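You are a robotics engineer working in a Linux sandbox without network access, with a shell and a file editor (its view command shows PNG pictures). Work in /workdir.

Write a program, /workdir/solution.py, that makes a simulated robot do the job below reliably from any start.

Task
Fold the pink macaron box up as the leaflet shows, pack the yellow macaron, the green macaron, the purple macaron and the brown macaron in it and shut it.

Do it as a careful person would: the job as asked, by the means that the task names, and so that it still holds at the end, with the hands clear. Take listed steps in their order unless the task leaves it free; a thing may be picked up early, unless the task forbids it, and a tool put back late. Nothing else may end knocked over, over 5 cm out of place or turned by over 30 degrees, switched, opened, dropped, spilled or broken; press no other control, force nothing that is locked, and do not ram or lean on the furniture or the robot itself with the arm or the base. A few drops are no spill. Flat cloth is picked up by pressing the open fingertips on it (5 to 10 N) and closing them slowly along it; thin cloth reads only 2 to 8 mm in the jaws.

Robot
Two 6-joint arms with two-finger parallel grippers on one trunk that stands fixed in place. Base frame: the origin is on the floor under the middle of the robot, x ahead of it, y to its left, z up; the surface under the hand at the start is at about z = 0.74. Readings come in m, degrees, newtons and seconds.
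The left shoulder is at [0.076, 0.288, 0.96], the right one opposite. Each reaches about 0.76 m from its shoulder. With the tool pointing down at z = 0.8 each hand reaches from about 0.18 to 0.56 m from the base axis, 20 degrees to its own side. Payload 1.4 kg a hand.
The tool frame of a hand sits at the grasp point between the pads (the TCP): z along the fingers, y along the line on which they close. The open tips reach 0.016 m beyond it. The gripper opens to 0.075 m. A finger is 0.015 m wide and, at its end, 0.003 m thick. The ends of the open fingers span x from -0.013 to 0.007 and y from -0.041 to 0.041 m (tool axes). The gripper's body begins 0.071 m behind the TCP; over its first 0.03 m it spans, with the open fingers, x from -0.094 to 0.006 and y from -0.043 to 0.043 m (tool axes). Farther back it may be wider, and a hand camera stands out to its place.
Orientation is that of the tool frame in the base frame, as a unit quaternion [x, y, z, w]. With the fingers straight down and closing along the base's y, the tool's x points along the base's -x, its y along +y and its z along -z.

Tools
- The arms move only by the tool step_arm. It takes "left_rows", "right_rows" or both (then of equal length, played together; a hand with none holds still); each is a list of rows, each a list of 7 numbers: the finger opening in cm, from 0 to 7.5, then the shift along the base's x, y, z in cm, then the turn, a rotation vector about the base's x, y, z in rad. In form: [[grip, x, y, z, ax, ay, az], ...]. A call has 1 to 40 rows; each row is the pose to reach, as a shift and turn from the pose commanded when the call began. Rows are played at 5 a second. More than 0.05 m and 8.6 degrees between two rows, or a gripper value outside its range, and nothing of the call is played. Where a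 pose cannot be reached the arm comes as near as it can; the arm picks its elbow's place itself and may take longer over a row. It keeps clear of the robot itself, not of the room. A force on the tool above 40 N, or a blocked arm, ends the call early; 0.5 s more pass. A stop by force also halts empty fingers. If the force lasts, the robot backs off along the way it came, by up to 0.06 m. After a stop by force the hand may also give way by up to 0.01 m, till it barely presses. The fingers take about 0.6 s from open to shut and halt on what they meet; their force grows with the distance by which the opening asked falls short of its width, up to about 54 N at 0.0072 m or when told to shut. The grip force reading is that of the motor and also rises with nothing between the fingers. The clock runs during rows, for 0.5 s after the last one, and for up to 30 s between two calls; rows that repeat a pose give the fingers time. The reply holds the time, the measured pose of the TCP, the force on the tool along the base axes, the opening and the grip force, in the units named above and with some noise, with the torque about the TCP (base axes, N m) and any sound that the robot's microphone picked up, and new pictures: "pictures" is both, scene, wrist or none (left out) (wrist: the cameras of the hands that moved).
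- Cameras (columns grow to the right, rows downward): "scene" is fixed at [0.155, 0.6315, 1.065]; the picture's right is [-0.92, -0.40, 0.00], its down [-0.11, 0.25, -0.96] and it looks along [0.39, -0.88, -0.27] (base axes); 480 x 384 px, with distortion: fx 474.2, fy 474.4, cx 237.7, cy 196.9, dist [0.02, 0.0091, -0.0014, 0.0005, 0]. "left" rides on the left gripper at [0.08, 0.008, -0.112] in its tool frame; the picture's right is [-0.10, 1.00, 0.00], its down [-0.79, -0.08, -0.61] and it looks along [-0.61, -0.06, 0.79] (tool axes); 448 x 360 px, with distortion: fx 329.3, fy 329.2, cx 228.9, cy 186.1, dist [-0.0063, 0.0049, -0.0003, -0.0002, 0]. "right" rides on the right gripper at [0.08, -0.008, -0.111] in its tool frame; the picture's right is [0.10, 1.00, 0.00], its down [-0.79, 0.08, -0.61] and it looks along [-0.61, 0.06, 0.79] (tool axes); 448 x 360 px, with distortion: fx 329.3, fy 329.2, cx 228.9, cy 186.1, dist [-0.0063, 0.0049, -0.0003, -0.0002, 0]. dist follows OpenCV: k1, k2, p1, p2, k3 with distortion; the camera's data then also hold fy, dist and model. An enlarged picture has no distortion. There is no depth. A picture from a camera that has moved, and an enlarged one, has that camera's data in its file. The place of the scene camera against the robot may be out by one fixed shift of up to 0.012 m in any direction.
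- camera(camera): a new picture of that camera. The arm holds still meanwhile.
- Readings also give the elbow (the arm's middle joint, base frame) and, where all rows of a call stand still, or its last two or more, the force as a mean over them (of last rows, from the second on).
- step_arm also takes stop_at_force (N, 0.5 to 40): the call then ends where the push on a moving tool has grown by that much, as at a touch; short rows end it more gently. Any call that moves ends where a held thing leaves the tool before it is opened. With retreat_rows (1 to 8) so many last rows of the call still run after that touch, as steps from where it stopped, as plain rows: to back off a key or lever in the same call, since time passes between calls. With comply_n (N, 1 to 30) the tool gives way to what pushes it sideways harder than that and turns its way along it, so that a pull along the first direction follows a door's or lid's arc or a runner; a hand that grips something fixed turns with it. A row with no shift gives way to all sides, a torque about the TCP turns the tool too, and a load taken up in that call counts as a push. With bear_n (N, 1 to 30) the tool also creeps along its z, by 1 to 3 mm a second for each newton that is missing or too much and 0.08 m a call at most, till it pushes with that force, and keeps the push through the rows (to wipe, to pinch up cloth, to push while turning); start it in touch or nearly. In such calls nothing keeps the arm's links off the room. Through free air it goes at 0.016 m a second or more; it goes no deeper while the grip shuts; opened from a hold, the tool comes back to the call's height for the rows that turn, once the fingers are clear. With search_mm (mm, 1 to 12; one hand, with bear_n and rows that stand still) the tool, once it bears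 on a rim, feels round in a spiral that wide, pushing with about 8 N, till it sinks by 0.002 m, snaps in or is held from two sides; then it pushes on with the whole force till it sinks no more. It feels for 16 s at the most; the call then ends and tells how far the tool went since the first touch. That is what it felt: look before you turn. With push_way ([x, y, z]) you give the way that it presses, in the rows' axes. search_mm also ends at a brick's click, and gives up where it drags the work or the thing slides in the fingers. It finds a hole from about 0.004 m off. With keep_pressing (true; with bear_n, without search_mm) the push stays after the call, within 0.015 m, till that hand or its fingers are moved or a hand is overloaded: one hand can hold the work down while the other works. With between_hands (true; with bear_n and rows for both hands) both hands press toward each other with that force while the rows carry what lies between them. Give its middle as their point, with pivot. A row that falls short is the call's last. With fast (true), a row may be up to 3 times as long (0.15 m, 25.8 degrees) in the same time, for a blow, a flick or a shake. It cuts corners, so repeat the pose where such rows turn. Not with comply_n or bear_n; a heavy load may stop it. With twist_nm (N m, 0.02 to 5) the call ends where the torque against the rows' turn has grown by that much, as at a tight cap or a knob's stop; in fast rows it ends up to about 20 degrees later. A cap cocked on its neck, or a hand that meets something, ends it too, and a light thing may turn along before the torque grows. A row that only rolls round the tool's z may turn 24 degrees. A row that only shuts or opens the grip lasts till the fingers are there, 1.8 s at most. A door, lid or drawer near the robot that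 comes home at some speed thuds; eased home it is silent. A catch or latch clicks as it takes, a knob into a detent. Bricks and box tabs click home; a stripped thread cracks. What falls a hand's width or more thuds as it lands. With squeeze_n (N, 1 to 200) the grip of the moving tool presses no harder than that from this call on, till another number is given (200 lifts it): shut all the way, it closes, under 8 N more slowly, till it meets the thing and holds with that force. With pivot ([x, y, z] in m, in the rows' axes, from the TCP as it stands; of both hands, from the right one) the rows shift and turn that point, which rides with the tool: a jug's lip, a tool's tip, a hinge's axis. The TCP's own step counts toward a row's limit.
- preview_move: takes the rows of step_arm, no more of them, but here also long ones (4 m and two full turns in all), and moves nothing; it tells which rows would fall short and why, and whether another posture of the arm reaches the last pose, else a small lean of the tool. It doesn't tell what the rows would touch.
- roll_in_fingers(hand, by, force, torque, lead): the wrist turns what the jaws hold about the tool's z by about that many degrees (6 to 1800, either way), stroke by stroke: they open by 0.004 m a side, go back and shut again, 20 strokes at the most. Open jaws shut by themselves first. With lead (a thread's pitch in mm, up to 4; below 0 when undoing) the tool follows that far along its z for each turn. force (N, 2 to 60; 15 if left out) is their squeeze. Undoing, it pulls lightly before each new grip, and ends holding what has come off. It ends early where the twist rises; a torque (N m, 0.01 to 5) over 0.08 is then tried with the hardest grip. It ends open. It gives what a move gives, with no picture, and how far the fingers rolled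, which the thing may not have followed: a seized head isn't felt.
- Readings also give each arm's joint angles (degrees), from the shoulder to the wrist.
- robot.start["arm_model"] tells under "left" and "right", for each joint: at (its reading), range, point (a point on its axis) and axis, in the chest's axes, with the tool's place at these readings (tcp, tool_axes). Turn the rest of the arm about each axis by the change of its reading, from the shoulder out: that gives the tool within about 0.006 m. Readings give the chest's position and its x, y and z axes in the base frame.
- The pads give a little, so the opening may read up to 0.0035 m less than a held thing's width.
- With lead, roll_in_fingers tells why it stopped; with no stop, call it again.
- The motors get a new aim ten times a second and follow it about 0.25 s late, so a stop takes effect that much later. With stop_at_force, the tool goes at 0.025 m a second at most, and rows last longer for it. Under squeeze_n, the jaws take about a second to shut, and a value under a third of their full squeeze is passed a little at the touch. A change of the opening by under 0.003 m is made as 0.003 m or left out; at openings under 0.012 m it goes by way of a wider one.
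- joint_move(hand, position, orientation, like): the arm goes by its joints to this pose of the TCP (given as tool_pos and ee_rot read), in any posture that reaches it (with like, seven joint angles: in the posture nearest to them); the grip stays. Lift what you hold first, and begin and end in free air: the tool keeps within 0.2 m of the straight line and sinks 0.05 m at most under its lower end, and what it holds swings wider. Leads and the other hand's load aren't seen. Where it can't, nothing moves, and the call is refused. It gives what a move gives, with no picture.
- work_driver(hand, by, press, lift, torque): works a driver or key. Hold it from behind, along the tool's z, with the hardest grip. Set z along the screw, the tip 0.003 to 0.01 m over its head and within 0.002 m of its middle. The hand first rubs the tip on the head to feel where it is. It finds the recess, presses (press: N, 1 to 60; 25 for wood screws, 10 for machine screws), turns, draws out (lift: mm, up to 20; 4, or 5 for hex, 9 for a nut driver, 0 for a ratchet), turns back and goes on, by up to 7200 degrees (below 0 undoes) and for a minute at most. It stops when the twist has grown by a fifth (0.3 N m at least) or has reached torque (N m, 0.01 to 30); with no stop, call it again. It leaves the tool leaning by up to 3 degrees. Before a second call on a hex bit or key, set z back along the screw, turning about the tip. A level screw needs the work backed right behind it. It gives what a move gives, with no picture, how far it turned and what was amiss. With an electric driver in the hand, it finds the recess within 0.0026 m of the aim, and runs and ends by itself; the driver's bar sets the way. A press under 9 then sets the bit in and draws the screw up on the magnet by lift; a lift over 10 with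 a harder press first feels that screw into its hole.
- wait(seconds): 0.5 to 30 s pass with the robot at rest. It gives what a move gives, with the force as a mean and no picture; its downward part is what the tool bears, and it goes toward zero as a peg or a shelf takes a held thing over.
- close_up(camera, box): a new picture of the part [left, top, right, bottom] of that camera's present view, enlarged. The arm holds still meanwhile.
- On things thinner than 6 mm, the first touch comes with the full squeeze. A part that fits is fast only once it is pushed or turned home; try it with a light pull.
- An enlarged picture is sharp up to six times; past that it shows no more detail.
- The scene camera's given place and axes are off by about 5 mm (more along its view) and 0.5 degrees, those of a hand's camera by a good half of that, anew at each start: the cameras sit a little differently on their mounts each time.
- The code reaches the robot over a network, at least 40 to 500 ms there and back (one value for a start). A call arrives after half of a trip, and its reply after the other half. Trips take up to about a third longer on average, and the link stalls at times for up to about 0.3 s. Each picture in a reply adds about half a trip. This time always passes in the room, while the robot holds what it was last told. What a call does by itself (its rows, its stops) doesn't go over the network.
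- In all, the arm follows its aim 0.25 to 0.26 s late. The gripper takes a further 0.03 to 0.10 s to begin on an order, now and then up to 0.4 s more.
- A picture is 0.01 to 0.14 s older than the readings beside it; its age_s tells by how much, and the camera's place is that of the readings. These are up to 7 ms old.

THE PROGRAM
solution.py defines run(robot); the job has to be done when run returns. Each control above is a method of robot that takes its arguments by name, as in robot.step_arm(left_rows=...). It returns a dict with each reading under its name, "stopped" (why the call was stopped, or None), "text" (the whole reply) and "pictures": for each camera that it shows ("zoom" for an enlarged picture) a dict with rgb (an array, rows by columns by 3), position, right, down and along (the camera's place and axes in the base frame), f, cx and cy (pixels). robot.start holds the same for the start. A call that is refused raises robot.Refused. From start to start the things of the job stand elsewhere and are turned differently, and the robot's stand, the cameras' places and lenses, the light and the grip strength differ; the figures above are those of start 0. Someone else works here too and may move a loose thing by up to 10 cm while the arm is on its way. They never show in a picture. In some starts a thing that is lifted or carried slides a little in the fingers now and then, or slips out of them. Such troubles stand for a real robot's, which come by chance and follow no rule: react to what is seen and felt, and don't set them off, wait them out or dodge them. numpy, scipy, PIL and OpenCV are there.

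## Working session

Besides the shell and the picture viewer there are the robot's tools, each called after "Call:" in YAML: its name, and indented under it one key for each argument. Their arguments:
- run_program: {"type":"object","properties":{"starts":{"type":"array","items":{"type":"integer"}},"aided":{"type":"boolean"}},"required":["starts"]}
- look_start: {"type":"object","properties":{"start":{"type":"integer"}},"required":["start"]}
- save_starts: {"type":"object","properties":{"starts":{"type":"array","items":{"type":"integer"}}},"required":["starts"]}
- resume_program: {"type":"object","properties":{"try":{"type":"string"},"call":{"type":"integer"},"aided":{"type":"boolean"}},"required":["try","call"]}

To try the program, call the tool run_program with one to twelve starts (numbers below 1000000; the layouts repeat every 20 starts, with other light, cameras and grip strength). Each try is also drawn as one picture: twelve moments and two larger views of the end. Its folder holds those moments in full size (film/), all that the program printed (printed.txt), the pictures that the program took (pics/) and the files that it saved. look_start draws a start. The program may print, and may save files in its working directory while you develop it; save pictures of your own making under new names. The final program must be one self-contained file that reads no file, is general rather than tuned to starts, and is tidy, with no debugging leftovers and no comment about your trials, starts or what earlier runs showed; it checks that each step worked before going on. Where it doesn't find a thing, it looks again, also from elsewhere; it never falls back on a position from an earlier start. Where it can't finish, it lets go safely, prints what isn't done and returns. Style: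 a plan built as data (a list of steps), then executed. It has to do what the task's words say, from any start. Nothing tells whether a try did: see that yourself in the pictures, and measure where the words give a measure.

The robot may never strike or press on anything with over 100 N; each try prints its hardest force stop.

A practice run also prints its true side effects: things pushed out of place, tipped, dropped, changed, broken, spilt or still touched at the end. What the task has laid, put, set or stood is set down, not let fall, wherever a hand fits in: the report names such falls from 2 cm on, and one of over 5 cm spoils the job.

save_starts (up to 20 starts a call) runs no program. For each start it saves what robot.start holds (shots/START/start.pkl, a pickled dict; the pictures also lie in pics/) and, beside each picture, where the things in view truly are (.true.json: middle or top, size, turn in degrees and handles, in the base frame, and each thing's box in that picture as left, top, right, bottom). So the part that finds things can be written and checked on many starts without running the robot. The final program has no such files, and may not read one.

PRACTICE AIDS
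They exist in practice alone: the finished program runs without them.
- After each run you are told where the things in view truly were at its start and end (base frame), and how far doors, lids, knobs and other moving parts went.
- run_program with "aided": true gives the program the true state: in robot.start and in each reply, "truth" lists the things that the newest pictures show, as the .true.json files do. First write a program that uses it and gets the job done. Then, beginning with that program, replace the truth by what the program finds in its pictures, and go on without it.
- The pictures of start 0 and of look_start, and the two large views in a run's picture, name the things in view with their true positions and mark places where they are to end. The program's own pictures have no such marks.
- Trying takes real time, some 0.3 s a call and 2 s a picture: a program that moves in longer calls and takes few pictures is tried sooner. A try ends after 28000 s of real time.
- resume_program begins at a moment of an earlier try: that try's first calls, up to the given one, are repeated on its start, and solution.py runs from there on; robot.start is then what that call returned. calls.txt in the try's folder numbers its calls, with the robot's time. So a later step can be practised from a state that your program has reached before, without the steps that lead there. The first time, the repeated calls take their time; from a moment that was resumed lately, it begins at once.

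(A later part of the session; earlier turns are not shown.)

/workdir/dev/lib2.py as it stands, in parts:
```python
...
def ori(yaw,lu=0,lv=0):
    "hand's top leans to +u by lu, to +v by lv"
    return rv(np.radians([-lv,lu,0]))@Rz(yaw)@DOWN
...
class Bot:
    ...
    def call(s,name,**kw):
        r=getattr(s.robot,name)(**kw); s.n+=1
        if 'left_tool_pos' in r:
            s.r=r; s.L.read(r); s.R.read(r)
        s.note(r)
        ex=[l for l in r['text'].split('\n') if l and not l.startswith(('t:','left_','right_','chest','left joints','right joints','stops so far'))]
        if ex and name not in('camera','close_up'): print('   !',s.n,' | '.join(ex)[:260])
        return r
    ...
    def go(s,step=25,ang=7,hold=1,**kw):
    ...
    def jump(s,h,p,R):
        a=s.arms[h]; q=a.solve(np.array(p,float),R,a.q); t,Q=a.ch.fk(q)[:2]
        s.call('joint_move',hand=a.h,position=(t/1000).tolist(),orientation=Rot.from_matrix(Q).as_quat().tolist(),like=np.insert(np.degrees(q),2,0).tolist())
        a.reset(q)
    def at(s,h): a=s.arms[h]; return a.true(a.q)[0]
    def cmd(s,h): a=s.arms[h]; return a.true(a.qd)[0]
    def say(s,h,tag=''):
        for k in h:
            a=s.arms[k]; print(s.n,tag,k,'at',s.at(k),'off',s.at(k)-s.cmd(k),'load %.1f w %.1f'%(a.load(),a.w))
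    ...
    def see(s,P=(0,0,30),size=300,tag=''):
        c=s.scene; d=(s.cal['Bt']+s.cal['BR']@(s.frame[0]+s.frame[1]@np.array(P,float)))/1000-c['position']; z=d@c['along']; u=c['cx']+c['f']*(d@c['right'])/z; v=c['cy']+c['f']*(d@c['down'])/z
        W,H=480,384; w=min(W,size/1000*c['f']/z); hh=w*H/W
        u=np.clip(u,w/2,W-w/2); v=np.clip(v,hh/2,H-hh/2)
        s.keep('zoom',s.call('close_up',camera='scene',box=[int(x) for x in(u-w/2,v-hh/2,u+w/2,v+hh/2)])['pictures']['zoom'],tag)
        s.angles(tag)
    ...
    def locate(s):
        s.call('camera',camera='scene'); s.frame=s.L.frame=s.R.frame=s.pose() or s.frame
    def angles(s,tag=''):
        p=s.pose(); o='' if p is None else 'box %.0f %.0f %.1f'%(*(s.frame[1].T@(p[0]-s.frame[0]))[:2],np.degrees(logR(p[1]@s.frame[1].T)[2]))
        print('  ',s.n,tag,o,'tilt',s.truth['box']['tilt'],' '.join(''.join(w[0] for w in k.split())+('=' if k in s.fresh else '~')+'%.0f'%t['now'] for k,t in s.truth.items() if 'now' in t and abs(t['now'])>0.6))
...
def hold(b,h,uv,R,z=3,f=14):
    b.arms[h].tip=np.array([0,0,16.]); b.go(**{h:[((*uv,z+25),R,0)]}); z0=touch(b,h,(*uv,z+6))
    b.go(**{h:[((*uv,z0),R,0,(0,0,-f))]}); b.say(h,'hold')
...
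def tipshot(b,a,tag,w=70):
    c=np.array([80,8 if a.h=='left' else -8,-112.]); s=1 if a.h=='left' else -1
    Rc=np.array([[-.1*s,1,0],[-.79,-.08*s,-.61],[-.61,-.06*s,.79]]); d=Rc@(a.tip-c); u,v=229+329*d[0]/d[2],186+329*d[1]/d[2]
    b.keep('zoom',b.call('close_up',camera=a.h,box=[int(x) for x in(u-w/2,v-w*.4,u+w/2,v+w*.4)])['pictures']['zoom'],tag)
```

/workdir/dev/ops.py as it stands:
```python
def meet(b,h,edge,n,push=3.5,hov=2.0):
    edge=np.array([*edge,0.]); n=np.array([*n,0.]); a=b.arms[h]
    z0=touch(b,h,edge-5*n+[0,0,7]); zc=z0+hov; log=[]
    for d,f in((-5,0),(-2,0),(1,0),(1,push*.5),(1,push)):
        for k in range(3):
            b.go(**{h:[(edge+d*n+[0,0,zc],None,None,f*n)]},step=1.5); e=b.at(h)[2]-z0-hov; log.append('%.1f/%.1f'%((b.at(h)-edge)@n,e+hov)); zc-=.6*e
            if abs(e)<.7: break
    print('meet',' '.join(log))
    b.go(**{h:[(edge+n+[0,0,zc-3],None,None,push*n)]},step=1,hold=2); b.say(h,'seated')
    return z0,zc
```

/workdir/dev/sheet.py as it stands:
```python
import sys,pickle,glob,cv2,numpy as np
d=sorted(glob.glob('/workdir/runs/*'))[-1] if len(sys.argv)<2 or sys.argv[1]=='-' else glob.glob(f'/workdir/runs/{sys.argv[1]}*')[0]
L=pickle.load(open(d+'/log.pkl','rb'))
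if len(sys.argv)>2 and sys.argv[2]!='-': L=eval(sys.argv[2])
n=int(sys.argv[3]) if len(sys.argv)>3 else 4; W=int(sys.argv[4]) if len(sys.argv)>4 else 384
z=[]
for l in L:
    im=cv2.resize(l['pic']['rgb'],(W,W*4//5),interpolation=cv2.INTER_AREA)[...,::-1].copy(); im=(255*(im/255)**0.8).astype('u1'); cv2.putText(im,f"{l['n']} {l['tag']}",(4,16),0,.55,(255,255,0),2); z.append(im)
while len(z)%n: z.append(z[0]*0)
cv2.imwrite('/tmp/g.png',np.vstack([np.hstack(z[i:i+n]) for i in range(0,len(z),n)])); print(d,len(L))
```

Call:
run_program:
  starts: [2]
  aided: true

```text
start 2: the program ran to its end; ended at 80 s after 63 calls; force stops 0; side effects: mac box is still touched; picture: runs/018_start2/film.png
truly, at the start (base frame, m): pink macaron box middle [0.332, -0.008, 0.741], turned -173.0 degrees; macaron middle [0.535, 0.101, 0.757], turned 91.0 degrees; pink macaron box inside top [0.332, -0.009, 0.743], turned -173.0 degrees; macaron middle [0.537, 0.021, 0.757], turned 131.0 degrees; macaron middle [0.538, -0.059, 0.757], turned 171.0 degrees; macaron middle [0.54, -0.139, 0.757], turned -149.0 degrees; pink macaron box back wall middle [0.343, -0.108, 0.741], turned to -0.0 degrees (shut 90.0, open 0.0); pink macaron box right back ear middle [0.249, -0.118, 0.741], turned to 0.0 degrees (shut 90.0, open 0.0); pink macaron box lid middle [0.355, -0.203, 0.741], turned to 0.0 degrees (shut 90.0, open 0.0); pink macaron box right lid wing middle [0.27, -0.216, 0.741], turned to 0.0 degrees (shut 90.0, open 0.0); pink macaron box right side middle [0.237, -0.019, 0.741], turned to -0.0 degrees (shut 90.0, open 0.0); pink macaron box left back ear middle [0.438, -0.096, 0.741], turned to 0.0 degrees (shut 90.0, open 0.0); pink macaron box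 left lid wing middle [0.44, -0.196, 0.741], turned to 0.0 degrees (shut 90.0, open 0.0); pink macaron box right front ear middle [0.225, 0.083, 0.741], turned to -0.0 degrees (shut 90.0, open 0.0); pink macaron box left side middle [0.427, 0.003, 0.741], turned to -0.0 degrees (shut 90.0, open 0.0); pink macaron box front wall middle [0.32, 0.092, 0.741], turned to -0.0 degrees (shut 90.0, open 0.0)
truly, at the end (base frame, m): pink macaron box middle [0.331, -0.005, 0.741], turned -173.0 degrees; macaron middle [0.535, 0.101, 0.757], turned 91.0 degrees; pink macaron box inside top [0.331, -0.007, 0.743], turned -173.0 degrees; macaron middle [0.537, 0.021, 0.757], turned 131.0 degrees; macaron middle [0.538, -0.059, 0.757], turned 171.0 degrees; macaron middle [0.54, -0.139, 0.757], turned -149.0 degrees; pink macaron box back wall middle [0.343, -0.105, 0.741], turned to 0.1 degrees (shut 90.0, open 0.0); pink macaron box left side middle [0.426, 0.006, 0.742], turned to 0.1 degrees (shut 90.0, open 0.0); pink macaron box right side middle [0.236, -0.017, 0.742], turned to 0.1 degrees (shut 90.0, open 0.0); pink macaron box left front ear middle [0.413, 0.108, 0.742], turned to -0.0 degrees (shut 90.0, open 0.0); pink macaron box right back ear middle [0.248, -0.116, 0.742], turned to 0.1 degrees (shut 90.0, open 0.0); pink macaron box front wall middle [0.319, 0.095, 0.741], turned to -0.0 degrees (shut 90.0, open 0.0); pink macaron box left back ear middle [0.438, -0.093, 0.742], turned to 0.1 degrees (shut 90.0, open 0.0); pink macaron box wall top middle [0.315, 0.122, 0.742], turned to -0.0 degrees (shut 90.0, open 0.0); pink macaron box right front ear middle [0.224, 0.085, 0.742], turned to -0.0 degrees (shut 90.0, open 0.0); long plate middle [0.537, -0.019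, 0.743], turned -89.0 degrees
truly, parts that move: pink macaron box back wall turns from 90 (shut) to 0 (open) degrees: -0 at the start, -0 to 0.1 on the way, 0.1 at the end; pink macaron box right back ear turns from 90 (shut) to 0 (open) degrees: 0 at the start, 0 to 0.1 on the way, 0.1 at the end; pink macaron box lid turns from 90 (shut) to 0 (open) degrees: 0 at the start, 0 to 0 on the way, -0 at the end; pink macaron box right lid wing turns from 90 (shut) to 0 (open) degrees: 0 at the start, 0 to 0 on the way, 0 at the end; pink macaron box right side turns from 90 (shut) to 0 (open) degrees: -0 at the start, -0 to 0.1 on the way, 0.1 at the end; pink macaron box left back ear turns from 90 (shut) to 0 (open) degrees: 0 at the start, 0 to 0.1 on the way, 0.1 at the end; pink macaron box left lid wing turns from 90 (shut) to 0 (open) degrees: 0 at the start, 0 to 0 on the way, 0 at the end; pink macaron box right front ear turns from 90 (shut) to 0 (open) degrees: -0 at the start, -0 to -0 on the way, -0 at the end
touch R [8.2 6.6 4.2 3.8 3.7 3.1 3.3] [0.8 0.6 0.1 0.7 0.7 1.  2. ] cmd 1.8
12 hold R at [-13.9 -18.9  -0.5] off [-1.9 -0.9 -3.8] load 9.2 w 0.0
touch L [5.3 4.8 3.1 2.1 1.8] [1.1 0.9 0.3 0.9 1.7] cmd 2.2
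meet -6.0/1.3 -6.0/1.4 -1.9/2.2 0.5/1.6 1.3/2.0 2.1/1.9
27 seated L at [117.3  29.8   1.2] off [-1.2  1.8 -0.5] load 1.5 w 75.0
   28  box 0 0 0.2 tilt 0 
29  L at [114.2  30.3   0.8] off [-4.3  2.2 -1. ] load 3.8 w 75.0
29  R at [-11.2 -20.6   0.4] off [ 0.  -0.4 -2.9] load 6.2 w 0.0
31  L at [114.3  30.2   2.9] off [-4.   2.2 -3. ] load -0.1 w 75.0
   31  box 0 0 0.2 tilt 0 ls=1
33  L at [113.5  30.    5.6] off [-4.2  2.  -4.3] load 0.8 w 75.0
   33  box 0 0 0.2 tilt 0 ls=4
35  L at [113.6  30.3   7.9] off [-3.2  2.3 -6.1] load -0.6 w 75.0
   35  box 0 0 0.2 tilt 0 ls=7
37  L at [112.8  30.5  11.6] off [-2.9  2.5 -6.3] load 0.4 w 75.0
   37  box 0 1 0.2 tilt 0 ls=11
39  L at [80.2 38.9 11.6] off [-33.9  10.9 -10. ] load 0.5 w 75.0
   39  box 0 1 0.2 tilt 0 
41  L at [72.2 42.2 13.3] off [-40.   14.2 -12. ] load 0.0 w 75.0
   41  box 0 1 0.2 tilt 0 
43  L at [69.9 42.  19.9] off [-37.6  14.  -12.1] load -0.2 w 75.0
   43  box 0 1 0.2 tilt 0 
   44  box 0 1 0.2 tilt 0 
   46 rel box 0 1 0.2 tilt 0 
48  L at [110.7  29.    8.5] off [-1.3  1.  -1.4] load -0.1 w 75.0
[-0.03, 0.01, -0.38, 0.29, -0.07, -0.27]
   49  box 0 1 0.2 tilt 0 
50  L at [99.3 28.4 19.1] off [-0.7  0.4 -0.9] load 0.3 w 75.0
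[-0.05, -0.06, -0.11, 0.1, -0.09, -0.2]
   51  box 0 1 0.2 tilt 0 
52  L at [90.4 28.2 28.5] off [0.4 0.1 0.5] load 0.4 w 75.0
[0.02, 0.03, 0.08, -0.06, -0.07, -0.16]
   53  box 0 1 0.2 tilt 0 
54  L at [74.8 28.9 34. ] off [-0.2  0.9  0. ] load -0.2 w 75.0
[-0.03, 0.19, -0.33, 0.3, -0.24, -0.39]
   55  box 0 1 0.2 tilt 0 
56  L at [59.3 29.3 31.5] off [-0.7  1.2 -0.5] load 0.2 w 75.0
[-0.05, 0.1, -0.26, 0.09, -0.24, -0.19]
   57  box 0 1 0.2 tilt 0 
58  L at [47.8 28.9 24.4] off [-0.2  0.9  0.4] load -0.0 w 75.0
[0.02, 0.07, 0.08, -0.38, -0.1, 0.06]
   59  box 0 1 0.2 tilt 0 
60  L at [40.3 28.8 12.9] off [ 0.3  0.8 -1.1] load 0.7 w 75.0
[0.18, -0.17, -0.02, 0.04, 0.16, 0.15]
   61  box 0 1 0.2 tilt 0 
   63 rel box 0 1 0.4 tilt 0
```

```bash
cd /workdir/dev && head -12 $(ls -d ../runs/* | tail -1)/printed.txt; python3 sheet.py - 'L[:1]+L[4:]' 5 320
```

```text
touch R [8.2 6.6 4.2 3.8 3.7 3.1 3.3] [0.8 0.6 0.1 0.7 0.7 1.  2. ] cmd 1.8
12 hold R at [-13.9 -18.9  -0.5] off [-1.9 -0.9 -3.8] load 9.2 w 0.0
touch L [5.3 4.8 3.1 2.1 1.8] [1.1 0.9 0.3 0.9 1.7] cmd 2.2
meet -6.0/1.3 -6.0/1.4 -1.9/2.2 0.5/1.6 1.3/2.0 2.1/1.9
27 seated L at [117.3  29.8   1.2] off [-1.2  1.8 -0.5] load 1.5 w 75.0
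   28  box 0 0 0.2 tilt 0 
29  L at [114.2  30.3   0.8] off [-4.3  2.2 -1. ] load 3.8 w 75.0
29  R at [-11.2 -20.6   0.4] off [ 0.  -0.4 -2.9] load 6.2 w 0.0
31  L at [114.3  30.2   2.9] off [-4.   2.2 -3. ] load -0.1 w 75.0
   31  box 0 0 0.2 tilt 0 ls=1
33  L at [113.5  30.    5.6] off [-4.2  2.  -4.3] load 0.8 w 75.0
   33  box 0 0 0.2 tilt 0 ls=4
/workdir/runs/018_start2 15
```

View /tmp/g.png

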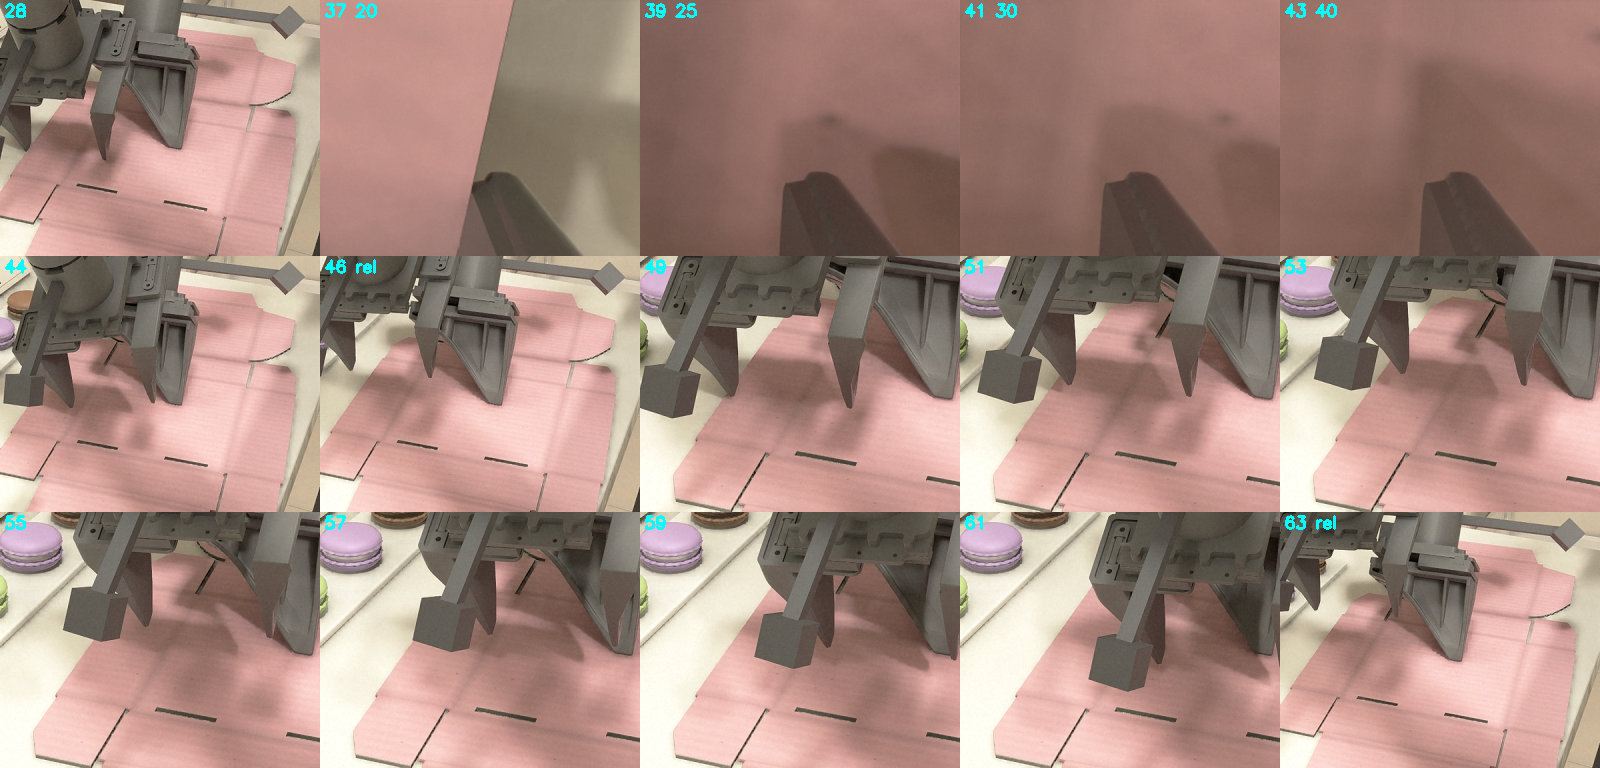

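```bash
cd /workdir/dev && sed -n '15,80p' ../runs/011_start2/printed.txt | grep -v '5s'; python3 sheet.py 011 'L[1:]' 5 320
```

```text
17  L at [ 93.2 119.9  11.5] lag [ 0.8 -7.8  0.5] F [-5.3  3.9  1.9] w 75.0
   18 v112 box [0. 1. 1.] -173.0 0 {'lfe': 23.2}
   19   rel box [0. 1. 1.] -173.0 0 {'lfe': 16.1}
21  L at [ 93.  102.   24.6] lag [ 1.  -6.9  0.4] F [-4.5  3.2  2.4] w 75.0
   22 v95 box [0. 1. 1.] -173.0 0 {'lfe': 48.2}
   23   rel box [0. 1. 1.] -173.0 0 {'lfe': 21.7}
25  L at [95.9 76.1 30.1] lag [-1.9 -2.1 -0.1] F [-5.6  4.   0.4] w 75.0
   26 v74 box [0. 1. 1.] -173.0 0 {'lfe': 82.9}
   27   rel box [0. 1. 1.] -173.0 0 {'lfe': 40.9}
29  L at [95.  63.7 29.1] lag [-1.1 -1.7 -1.1] F [-6.   4.   1.6] w 75.0
   30 v62 box [0. 1. 1.] -173.0 0 {'lfe': 110.2}
   31   rel box [0. 1. 1.] -173.0 0 {'lfe': 56.1}
33  L at [94.4 55.2 21.2] lag [-0.5 -3.2  0.8] F [-5.   3.4  2.1] w 75.0
   34 v52 box [0. 1. 1.] -173.0 0 {'lfe': 136.9}
   35   rel box [0. 1. 1.] -173.0 0 {'lfe': 71.8}
37  L at [95.5 47.5 16.5] lag [-1.5 -2.5 -0.5] F [-6.2  2.5  2.3] w 75.0
   38 v45 box [-1.  1.  1.] -173.0 0 {'lfe': 155.8}
   39   rel box [-1.  2.  1.] -173.0 0 {'lfe': 84.1}
   41  box [-1.  2.  1.] -173.0 0 {'lfe': 84.1}
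   42   30s box [-1.  2.  1.] -173.0 0 {'lfe': 84.1}
/workdir/runs/011_start2 9
```

View /tmp/g.png

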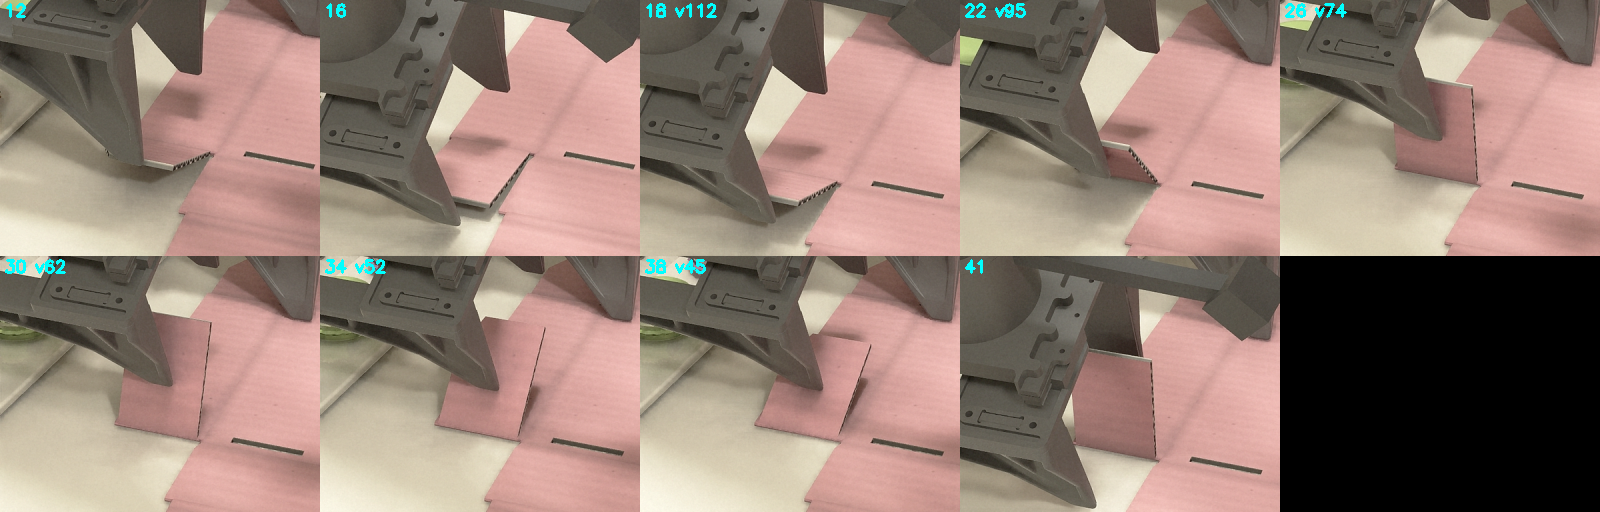

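```bash
cd /workdir/dev && cat > e9.py <<'E'
def main(b):
    s=1;V=28
    b.jump('L',(60,120,150),ori(-90)); b.jump('R',(0,-130,150),ori(0))
    hold(b,'R',(-12,-18),ori(0,0,-35),f=22); b.locate(); H=b.cmd('R'); a=b.L
    def ang(): tipshot(b,a,'',40); return b.truth['left side']['now']
    for lean,side,push,mode in((6,28,6,'creep'),(3,15,6,'fast'),(6,28,6,'fast'),(16,28,6,'slow'),(16,28,6,'fast')):
        O=ori(-90,s*lean,side); a.tip=np.array([7,s*37.5,16]); b.locate(); print('==',lean,side,push,mode)
        b.go(L=[((s*126,V+20,60),O,75),((s*126,V,25),)])
        z0,zc=meet(b,'L',(s*119.5,V),(-s,0),3)
        def arc(t,r=47,f=push): t=np.radians(t); return ((s*(71.5+r*np.cos(t)),V,z0+r*np.sin(t)),O,75,(-s*f*np.cos(t),0,-f*np.sin(t)))
        b.go(L=[arc(0)],R=[(H,None,None,(s*push*.6,0,-22))])
        if mode=='creep':
            b.go(L=[arc(10)],step=3); o=[]
            for i in range(4): o.append((ang(),b.at('L')[2].round(1))); b.call('wait',seconds=8)
            print(o)
        elif mode=='slow':
            o=[]
            for t in(8,12,16,20,25,30): b.go(L=[arc(t)],step=3); o.append(ang())
            print(o)
        else:
            b.go(L=[arc(t) for t in(10,20,30,40)],step=12); print(ang())
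        b.go(L=[((s*135,V,25),)],R=[(H,None,None,(0,0,-22))],step=8); r=ang(); print('rest',r)
        if r>4: break
E
./mk ops.py e9.py
```

```text
call 83 {'links': 4}
call 89 {'links': 4}
call 90 {'links': 1}
call 91 {'links': 4}
calls 209
```

Call:
run_program:
  starts: [2]
  aided: true

```text
start 2: the program ran to its end; ended at 190 s after 131 calls; force stops 0; side effects: mac box is still touched; picture: runs/019_start2/film.png
truly, at the start (base frame, m): pink macaron box middle [0.332, -0.008, 0.741], turned -173.0 degrees; macaron middle [0.535, 0.101, 0.757], turned 91.0 degrees; pink macaron box inside top [0.332, -0.009, 0.743], turned -173.0 degrees; macaron middle [0.537, 0.021, 0.757], turned 131.0 degrees; macaron middle [0.538, -0.059, 0.757], turned 171.0 degrees; macaron middle [0.54, -0.139, 0.757], turned -149.0 degrees; pink macaron box back wall middle [0.343, -0.108, 0.741], turned to -0.0 degrees (shut 90.0, open 0.0); pink macaron box right back ear middle [0.249, -0.118, 0.741], turned to 0.0 degrees (shut 90.0, open 0.0); pink macaron box lid middle [0.355, -0.203, 0.741], turned to 0.0 degrees (shut 90.0, open 0.0); pink macaron box right lid wing middle [0.27, -0.216, 0.741], turned to 0.0 degrees (shut 90.0, open 0.0); pink macaron box right side middle [0.237, -0.019, 0.741], turned to -0.0 degrees (shut 90.0, open 0.0); pink macaron box left back ear middle [0.438, -0.096, 0.741], turned to 0.0 degrees (shut 90.0, open 0.0); pink macaron box left lid wing middle [0.44, -0.196, 0.741], turned to 0.0 degrees (shut 90.0, open 0.0); pink macaron box right front ear middle [0.225, 0.083, 0.741], turned to -0.0 degrees (shut 90.0, open 0.0); pink macaron box left side middle [0.427, 0.003, 0.741], turned to -0.0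 degrees (shut 90.0, open 0.0); pink macaron box front wall middle [0.32, 0.092, 0.741], turned to -0.0 degrees (shut 90.0, open 0.0)
truly, at the end (base frame, m): pink macaron box middle [0.33, -0.004, 0.741], turned -173.0 degrees; macaron middle [0.535, 0.101, 0.757], turned 91.0 degrees; pink macaron box inside top [0.331, -0.006, 0.743], turned -173.0 degrees; macaron middle [0.537, 0.021, 0.757], turned 131.0 degrees; macaron middle [0.538, -0.059, 0.757], turned 171.0 degrees; pink macaron box left side middle [0.425, 0.007, 0.742], turned to 0.3 degrees (shut 90.0, open 0.0); pink macaron box back wall middle [0.342, -0.104, 0.741], turned to 0.1 degrees (shut 90.0, open 0.0); pink macaron box left front ear middle [0.413, 0.109, 0.742], turned to -0.0 degrees (shut 90.0, open 0.0); pink macaron box right side middle [0.235, -0.016, 0.742], turned to 0.1 degrees (shut 90.0, open 0.0); pink macaron box right back ear middle [0.248, -0.115, 0.742], turned to 0.2 degrees (shut 90.0, open 0.0); pink macaron box front wall middle [0.318, 0.096, 0.741], turned to -0.0 degrees (shut 90.0, open 0.0); long plate middle [0.537, -0.019, 0.743], turned -89.0 degrees; pink macaron box left back ear middle [0.437, -0.092, 0.742], turned to 0.1 degrees (shut 90.0, open 0.0); pink macaron box wall top middle [0.315, 0.123, 0.742], turned to -0.0 degrees (shut 90.0, open 0.0); pink macaron box right front ear middle [0.223, 0.086, 0.742], turned to -0.0 degrees (shut 90.0, open 0.0); pink macaron box inner wall middle [0.312, 0.15, 0.742], turned to -0.0 degrees (shut 90.0, open 0.0)
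truly, parts that move: pink macaron box back wall turns from 90 (shut) to 0 (open) degrees: -0 at the start, -0 to 0.1 on the way, 0.1 at the end; pink macaron box right back ear turns from 90 (shut) to 0 (open) degrees: 0 at the start, 0 to 0.2 on the way, 0.2 at the end; pink macaron box lid turns from 90 (shut) to 0 (open) degrees: 0 at the start, 0 to 0 on the way, -0 at the end; pink macaron box right lid wing turns from 90 (shut) to 0 (open) degrees: 0 at the start, 0 to 0 on the way, 0 at the end; pink macaron box right side turns from 90 (shut) to 0 (open) degrees: -0 at the start, -0 to 0.1 on the way, 0.1 at the end; pink macaron box left back ear turns from 90 (shut) to 0 (open) degrees: 0 at the start, 0 to 0.1 on the way, 0.1 at the end; pink macaron box left lid wing turns from 90 (shut) to 0 (open) degrees: 0 at the start, 0 to 0 on the way, 0 at the end; pink macaron box right front ear turns from 90 (shut) to 0 (open) degrees: -0 at the start, -0 to -0 on the way, -0 at the end
touch R [8.1 6.4 4.1 3.7 3.6 3.1 3.1] [0.6 0.6 0.2 0.7 0.7 1.  1.9] cmd 1.8
12 hold R at [-14.3 -18.8  -0.1] off [-2.3 -0.8 -3.2] load 8.2 w 0.0
== 6 28 6 creep
touch L [5.4 4.5 3.4 3.  1.7 1.5] [1.2 0.4 0.7 0.6 1.  1.8] cmd 1.0
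meet -4.7/1.5 -3.2/1.5 -1.3/1.7 1.3/2.3 1.9/1.6
28 seated L at [117.5  29.3   1.2] off [-1.   1.3 -0.1] load 2.2 w 75.0
[(4.4, np.float64(6.2)), (5.5, np.float64(6.9)), (6.1, np.float64(7.4)), (6.4, np.float64(7.7))]
rest 0.5
== 3 15 6 fast
touch L [12.  10.3] [5.3 5.5] cmd 5.8
meet -5.8/4.0 -4.8/2.5 -5.4/3.7 -4.7/2.8 -4.7/2.7 -5.0/3.6 -4.9/2.4 -3.2/1.6 -0.1/1.6
55 seated L at [118.4  26.1   9.7] off [-0.1 -1.9  4.6] load 5.7 w 74.5
0.5
rest 0.5
== 6 28 6 fast
touch L [7.1 5.1 2.9 2.6 1.9 1.4] [ 1.2  0.9 -0.1  0.8  0.8  3.7] cmd 1.0
meet -6.2/2.3 -5.4/1.5 -2.8/1.7 0.8/1.6 2.8/1.6
75 seated L at [116.3  29.7   1.1] off [-2.2  1.7 -0.1] load 2.3 w 75.0
0.0
rest 0.1
== 16 28 6 slow
touch L [5.  4.1 2.9 2.1 2.1] [0.1 0.6 0.7 1.5 1.8] cmd 2.2
meet -5.9/1.4 -3.4/1.6 -2.1/1.5 1.9/1.3 2.0/1.7 3.2/2.9 2.9/2.1
96 seated L at [116.5  28.9   1.5] off [-2.   0.9 -0.6] load 4.3 w 75.0
[3.5, 6.8, 0.3, 0.3, 0.3, 0.3]
rest 0.3
== 16 28 6 fast
touch L [7.1 5.2 4.2 2.3 2.2 2. ] [ 0.9 -0.2  0.8 -0.4  0.7  1.9] cmd 1.0
meet -4.2/2.0 -2.7/1.6 -0.2/1.8 1.5/1.7 2.5/2.2
126 seated L at [116.7  29.5   1.5] off [-1.8  1.5  0.2] load 2.1 w 75.0
0.3
rest 0.3
```

```bash
cd /workdir/dev
cat > e9.py <<'E'
def main(b):
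    s=1;V=30
    b.jump('L',(60,120,150),ori(-90)); b.jump('R',(0,-130,150),ori(0))
    hold(b,'R',(-12,-18),ori(0,0,-35),f=26); b.locate(); H=b.cmd('R'); a=b.L
    def ang(): tipshot(b,a,'',40); return b.truth['left side']['now']
    for lean,side,push in((7,30,14),(7,30,18)):
        O=ori(-90,s*lean,side); a.tip=np.array([7,s*37.5,16]); b.locate(); print('==',lean,side,push)
        b.go(L=[((s*126,V+20,60),O,75),((s*126,V,25),)])
        z0,zc=meet(b,'L',(s*119.5,V),(-s,0),3)
        def arc(t,r=47,f=push): t=np.radians(t); return ((s*(71.5+r*np.cos(t)),V,z0+r*np.sin(t)),O,75,(-s*f*np.cos(t),0,-f*np.sin(t)+min(4,t*15)))
        b.go(L=[arc(0)],R=[(H,None,None,(s*6,0,-26))])
        for t in(8,12,16,20,24,28,32,38):
            b.go(L=[arc(t)],step=3); x=ang(); b.say('L',x)
            if x<1 and t>10: break
        b.angles()
        b.go(L=[arc(t,47,0),((s*135,V,25),)],R=[(H,None,None,(0,0,-26))],step=8); r=ang(); print('rest',r)
        if r>4: break
    if r>4:
        O=ori(-90,10,30); b.go(L=[((s*130,V,7),O,40)],step=8); a.tip=np.array([7,20,16])
        b.go(L=[((s*130,V,7),O,40)],step=8)
        for u,z in((116,12),(108,18),(98,24),(88,29),(75,34),(60,32),(48,26),(42,19),(40,13)):
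            b.go(L=[((s*u,V,z),)],step=3); b.see((70,V,20),200); b.say('L')
        b.go(L=[((s*60,V,45),),((s*110,V,60),)],step=6); b.see(tag='rel')
E
./mk ops.py e9.py
```

```text
call 79 {'low': 3}
call 80 {'low': 3}
call 81 {'low': 3}
call 82 {'low': 3}
call 83 {'low': 3}
call 84 {'low': 3}
call 85 {'low': 3}
call 86 {'low': 4}
call 88 {'low': 4}
call 90 {'low': 3}
calls 91
```

Call:
run_program:
  starts: [2]
  aided: true

```text
start 2: the program ran to its end; ended at 83 s after 68 calls; force stops 0; side effects: mac box is still touched; picture: runs/020_start2/film.png
truly, at the start (base frame, m): pink macaron box middle [0.332, -0.008, 0.741], turned -173.0 degrees; macaron middle [0.535, 0.101, 0.757], turned 91.0 degrees; pink macaron box inside top [0.332, -0.009, 0.743], turned -173.0 degrees; macaron middle [0.537, 0.021, 0.757], turned 131.0 degrees; macaron middle [0.538, -0.059, 0.757], turned 171.0 degrees; macaron middle [0.54, -0.139, 0.757], turned -149.0 degrees; pink macaron box back wall middle [0.343, -0.108, 0.741], turned to -0.0 degrees (shut 90.0, open 0.0); pink macaron box right back ear middle [0.249, -0.118, 0.741], turned to 0.0 degrees (shut 90.0, open 0.0); pink macaron box lid middle [0.355, -0.203, 0.741], turned to 0.0 degrees (shut 90.0, open 0.0); pink macaron box right lid wing middle [0.27, -0.216, 0.741], turned to 0.0 degrees (shut 90.0, open 0.0); pink macaron box right side middle [0.237, -0.019, 0.741], turned to -0.0 degrees (shut 90.0, open 0.0); pink macaron box left back ear middle [0.438, -0.096, 0.741], turned to 0.0 degrees (shut 90.0, open 0.0); pink macaron box left lid wing middle [0.44, -0.196, 0.741], turned to 0.0 degrees (shut 90.0, open 0.0); pink macaron box right front ear middle [0.225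, 0.083, 0.741], turned to -0.0 degrees (shut 90.0, open 0.0); pink macaron box left side middle [0.427, 0.003, 0.741], turned to -0.0 degrees (shut 90.0, open 0.0); pink macaron box front wall middle [0.32, 0.092, 0.741], turned to -0.0 degrees (shut 90.0, open 0.0)
truly, at the end (base frame, m): pink macaron box middle [0.33, -0.004, 0.741], turned -173.0 degrees; macaron middle [0.535, 0.101, 0.757], turned 91.0 degrees; pink macaron box inside top [0.33, -0.006, 0.743], turned -173.0 degrees; macaron middle [0.537, 0.021, 0.757], turned 131.0 degrees; macaron middle [0.538, -0.059, 0.757], turned 171.0 degrees; macaron middle [0.54, -0.139, 0.757], turned -149.0 degrees; pink macaron box back wall middle [0.343, -0.104, 0.741], turned to 0.1 degrees (shut 90.0, open 0.0); pink macaron box left side middle [0.425, 0.008, 0.746], turned to 11.4 degrees (shut 90.0, open 0.0); pink macaron box right side middle [0.235, -0.017, 0.742], turned to 0.1 degrees (shut 90.0, open 0.0); pink macaron box left front ear middle [0.411, 0.109, 0.746], turned to -0.0 degrees (shut 90.0, open 0.0); pink macaron box right back ear middle [0.248, -0.116, 0.742], turned to 0.1 degrees (shut 90.0, open 0.0); pink macaron box front wall middle [0.317, 0.095, 0.741], turned to -0.0 degrees (shut 90.0, open 0.0); pink macaron box left back ear middle [0.437, -0.092, 0.746], turned to 0.1 degrees (shut 90.0, open 0.0); long plate middle [0.537, -0.019, 0.743], turned -89.0 degrees; pink macaron box right front ear middle [0.222, 0.085, 0.742], turned to -0.0 degrees (shut 90.0, open 0.0); pink macaron box wall top middle [0.314, 0.123, 0.742], turned to -0.0 degrees (shut 90.0, open 0.0)
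truly, parts that move: pink macaron box back wall turns from 90 (shut) to 0 (open) degrees: -0 at the start, -0 to 0.1 on the way, 0.1 at the end; pink macaron box right back ear turns from 90 (shut) to 0 (open) degrees: 0 at the start, 0 to 0.1 on the way, 0.1 at the end; pink macaron box lid turns from 90 (shut) to 0 (open) degrees: 0 at the start, 0 to 0 on the way, -0 at the end; pink macaron box right lid wing turns from 90 (shut) to 0 (open) degrees: 0 at the start, 0 to 0 on the way, 0 at the end; pink macaron box right side turns from 90 (shut) to 0 (open) degrees: -0 at the start, -0 to 0.1 on the way, 0.1 at the end; pink macaron box left back ear turns from 90 (shut) to 0 (open) degrees: 0 at the start, 0 to 0.1 on the way, 0.1 at the end; pink macaron box left lid wing turns from 90 (shut) to 0 (open) degrees: 0 at the start, 0 to 0 on the way, 0 at the end; pink macaron box right front ear turns from 90 (shut) to 0 (open) degrees: -0 at the start, -0 to -0 on the way, -0 at the end
touch R [7.6 6.1 5.3 4.1 3.7 3.2] [0.2 0.3 0.4 0.5 0.5 1.7] cmd 3.0
11 hold R at [-16.3 -19.9  -2.6] off [-4.3 -1.9 -5.8] load 9.7 w 0.0
== 7 30 14
touch L [6.1 4.5 4.1 2.3 1.8] [1.3 0.9 0.7 0.9 1.5] cmd 2.2
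meet -6.3/2.5 -4.1/1.3 -2.0/1.2 0.2/1.8 0.9/1.6 2.1/1.6
27 seated L at [117.7  32.    1.1] off [-0.8  1.9 -0.8] load 2.2 w 75.0
30 3.0 L at [112.8  31.6   4.3] off [-5.2  1.6 -4.1] load 0.4 w 75.0
32 5.7 L at [112.6  31.5   6.5] off [-4.9  1.5 -5.1] load -0.2 w 75.0
34 8.4 L at [112.7  31.9   9.3] off [-4.   1.9 -5.5] load 0.5 w 75.0
36 12.8 L at [111.7  32.1  12.6] off [-4.   2.  -5.3] load 0.5 w 75.0
38 16.5 L at [110.6  32.9  15.4] off [-3.9  2.8 -5.5] load 0.9 w 75.0
40 20.3 L at [109.7  33.   17.6] off [-3.3  3.  -6.3] load 0.4 w 75.0
42 22.0 L at [109.1  33.8  19.6] off [-2.2  3.8 -7.1] load 1.0 w 75.0
44 29.3 L at [106.4  34.2  25. ] off [-2.1  4.1 -5.7] load 1.3 w 75.0
   44  box -1 1 0.6 tilt 0 ls=29
rest 9.5
   50  box -1 1 0.6 tilt 0 ls=9
50  L at [117.3  31.4  10.6] off [ 1.3  1.3 -1.4] load 0.2 w 39.6
   52  box -1 1 0.6 tilt 0 ls=12
52  L at [111.9  30.   16.8] off [ 3.9 -0.  -1.2] load 0.1 w 39.6
   54  box -1 1 0.6 tilt 0 ls=12
54  L at [98.5 32.  23.1] off [ 0.5  2.  -0.9] load 0.2 w 39.6
   56  box -1 1 0.6 tilt 0 ls=12
56  L at [88.2 31.6 27.2] off [ 0.2  1.6 -1.8] load 0.3 w 39.6
   58  box -1 1 0.6 tilt 0 ls=12
58  L at [75.5 30.2 33. ] off [ 0.5  0.1 -0.9] load 0.5 w 39.6
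   60  box -1 1 0.6 tilt 0 ls=11
60  L at [59.5 30.3 31.5] off [-0.5  0.3 -0.5] load 0.1 w 39.6
   62  box -1 1 0.6 tilt 0 ls=11
62  L at [47.1 30.5 25.5] off [-0.9  0.5 -0.4] load -0.2 w 39.6
   64  box -1 1 0.6 tilt 0 ls=11
64  L at [41.  31.3 17.8] off [-1.   1.3 -1.2] load 0.9 w 39.6
   66  box -1 2 0.8 tilt 0 ls=11
66  L at [39.7 30.6 12.6] off [-0.3  0.6 -0.4] load 0.8 w 39.6
   68 rel box -1 2 0.8 tilt 0 ls=11
```

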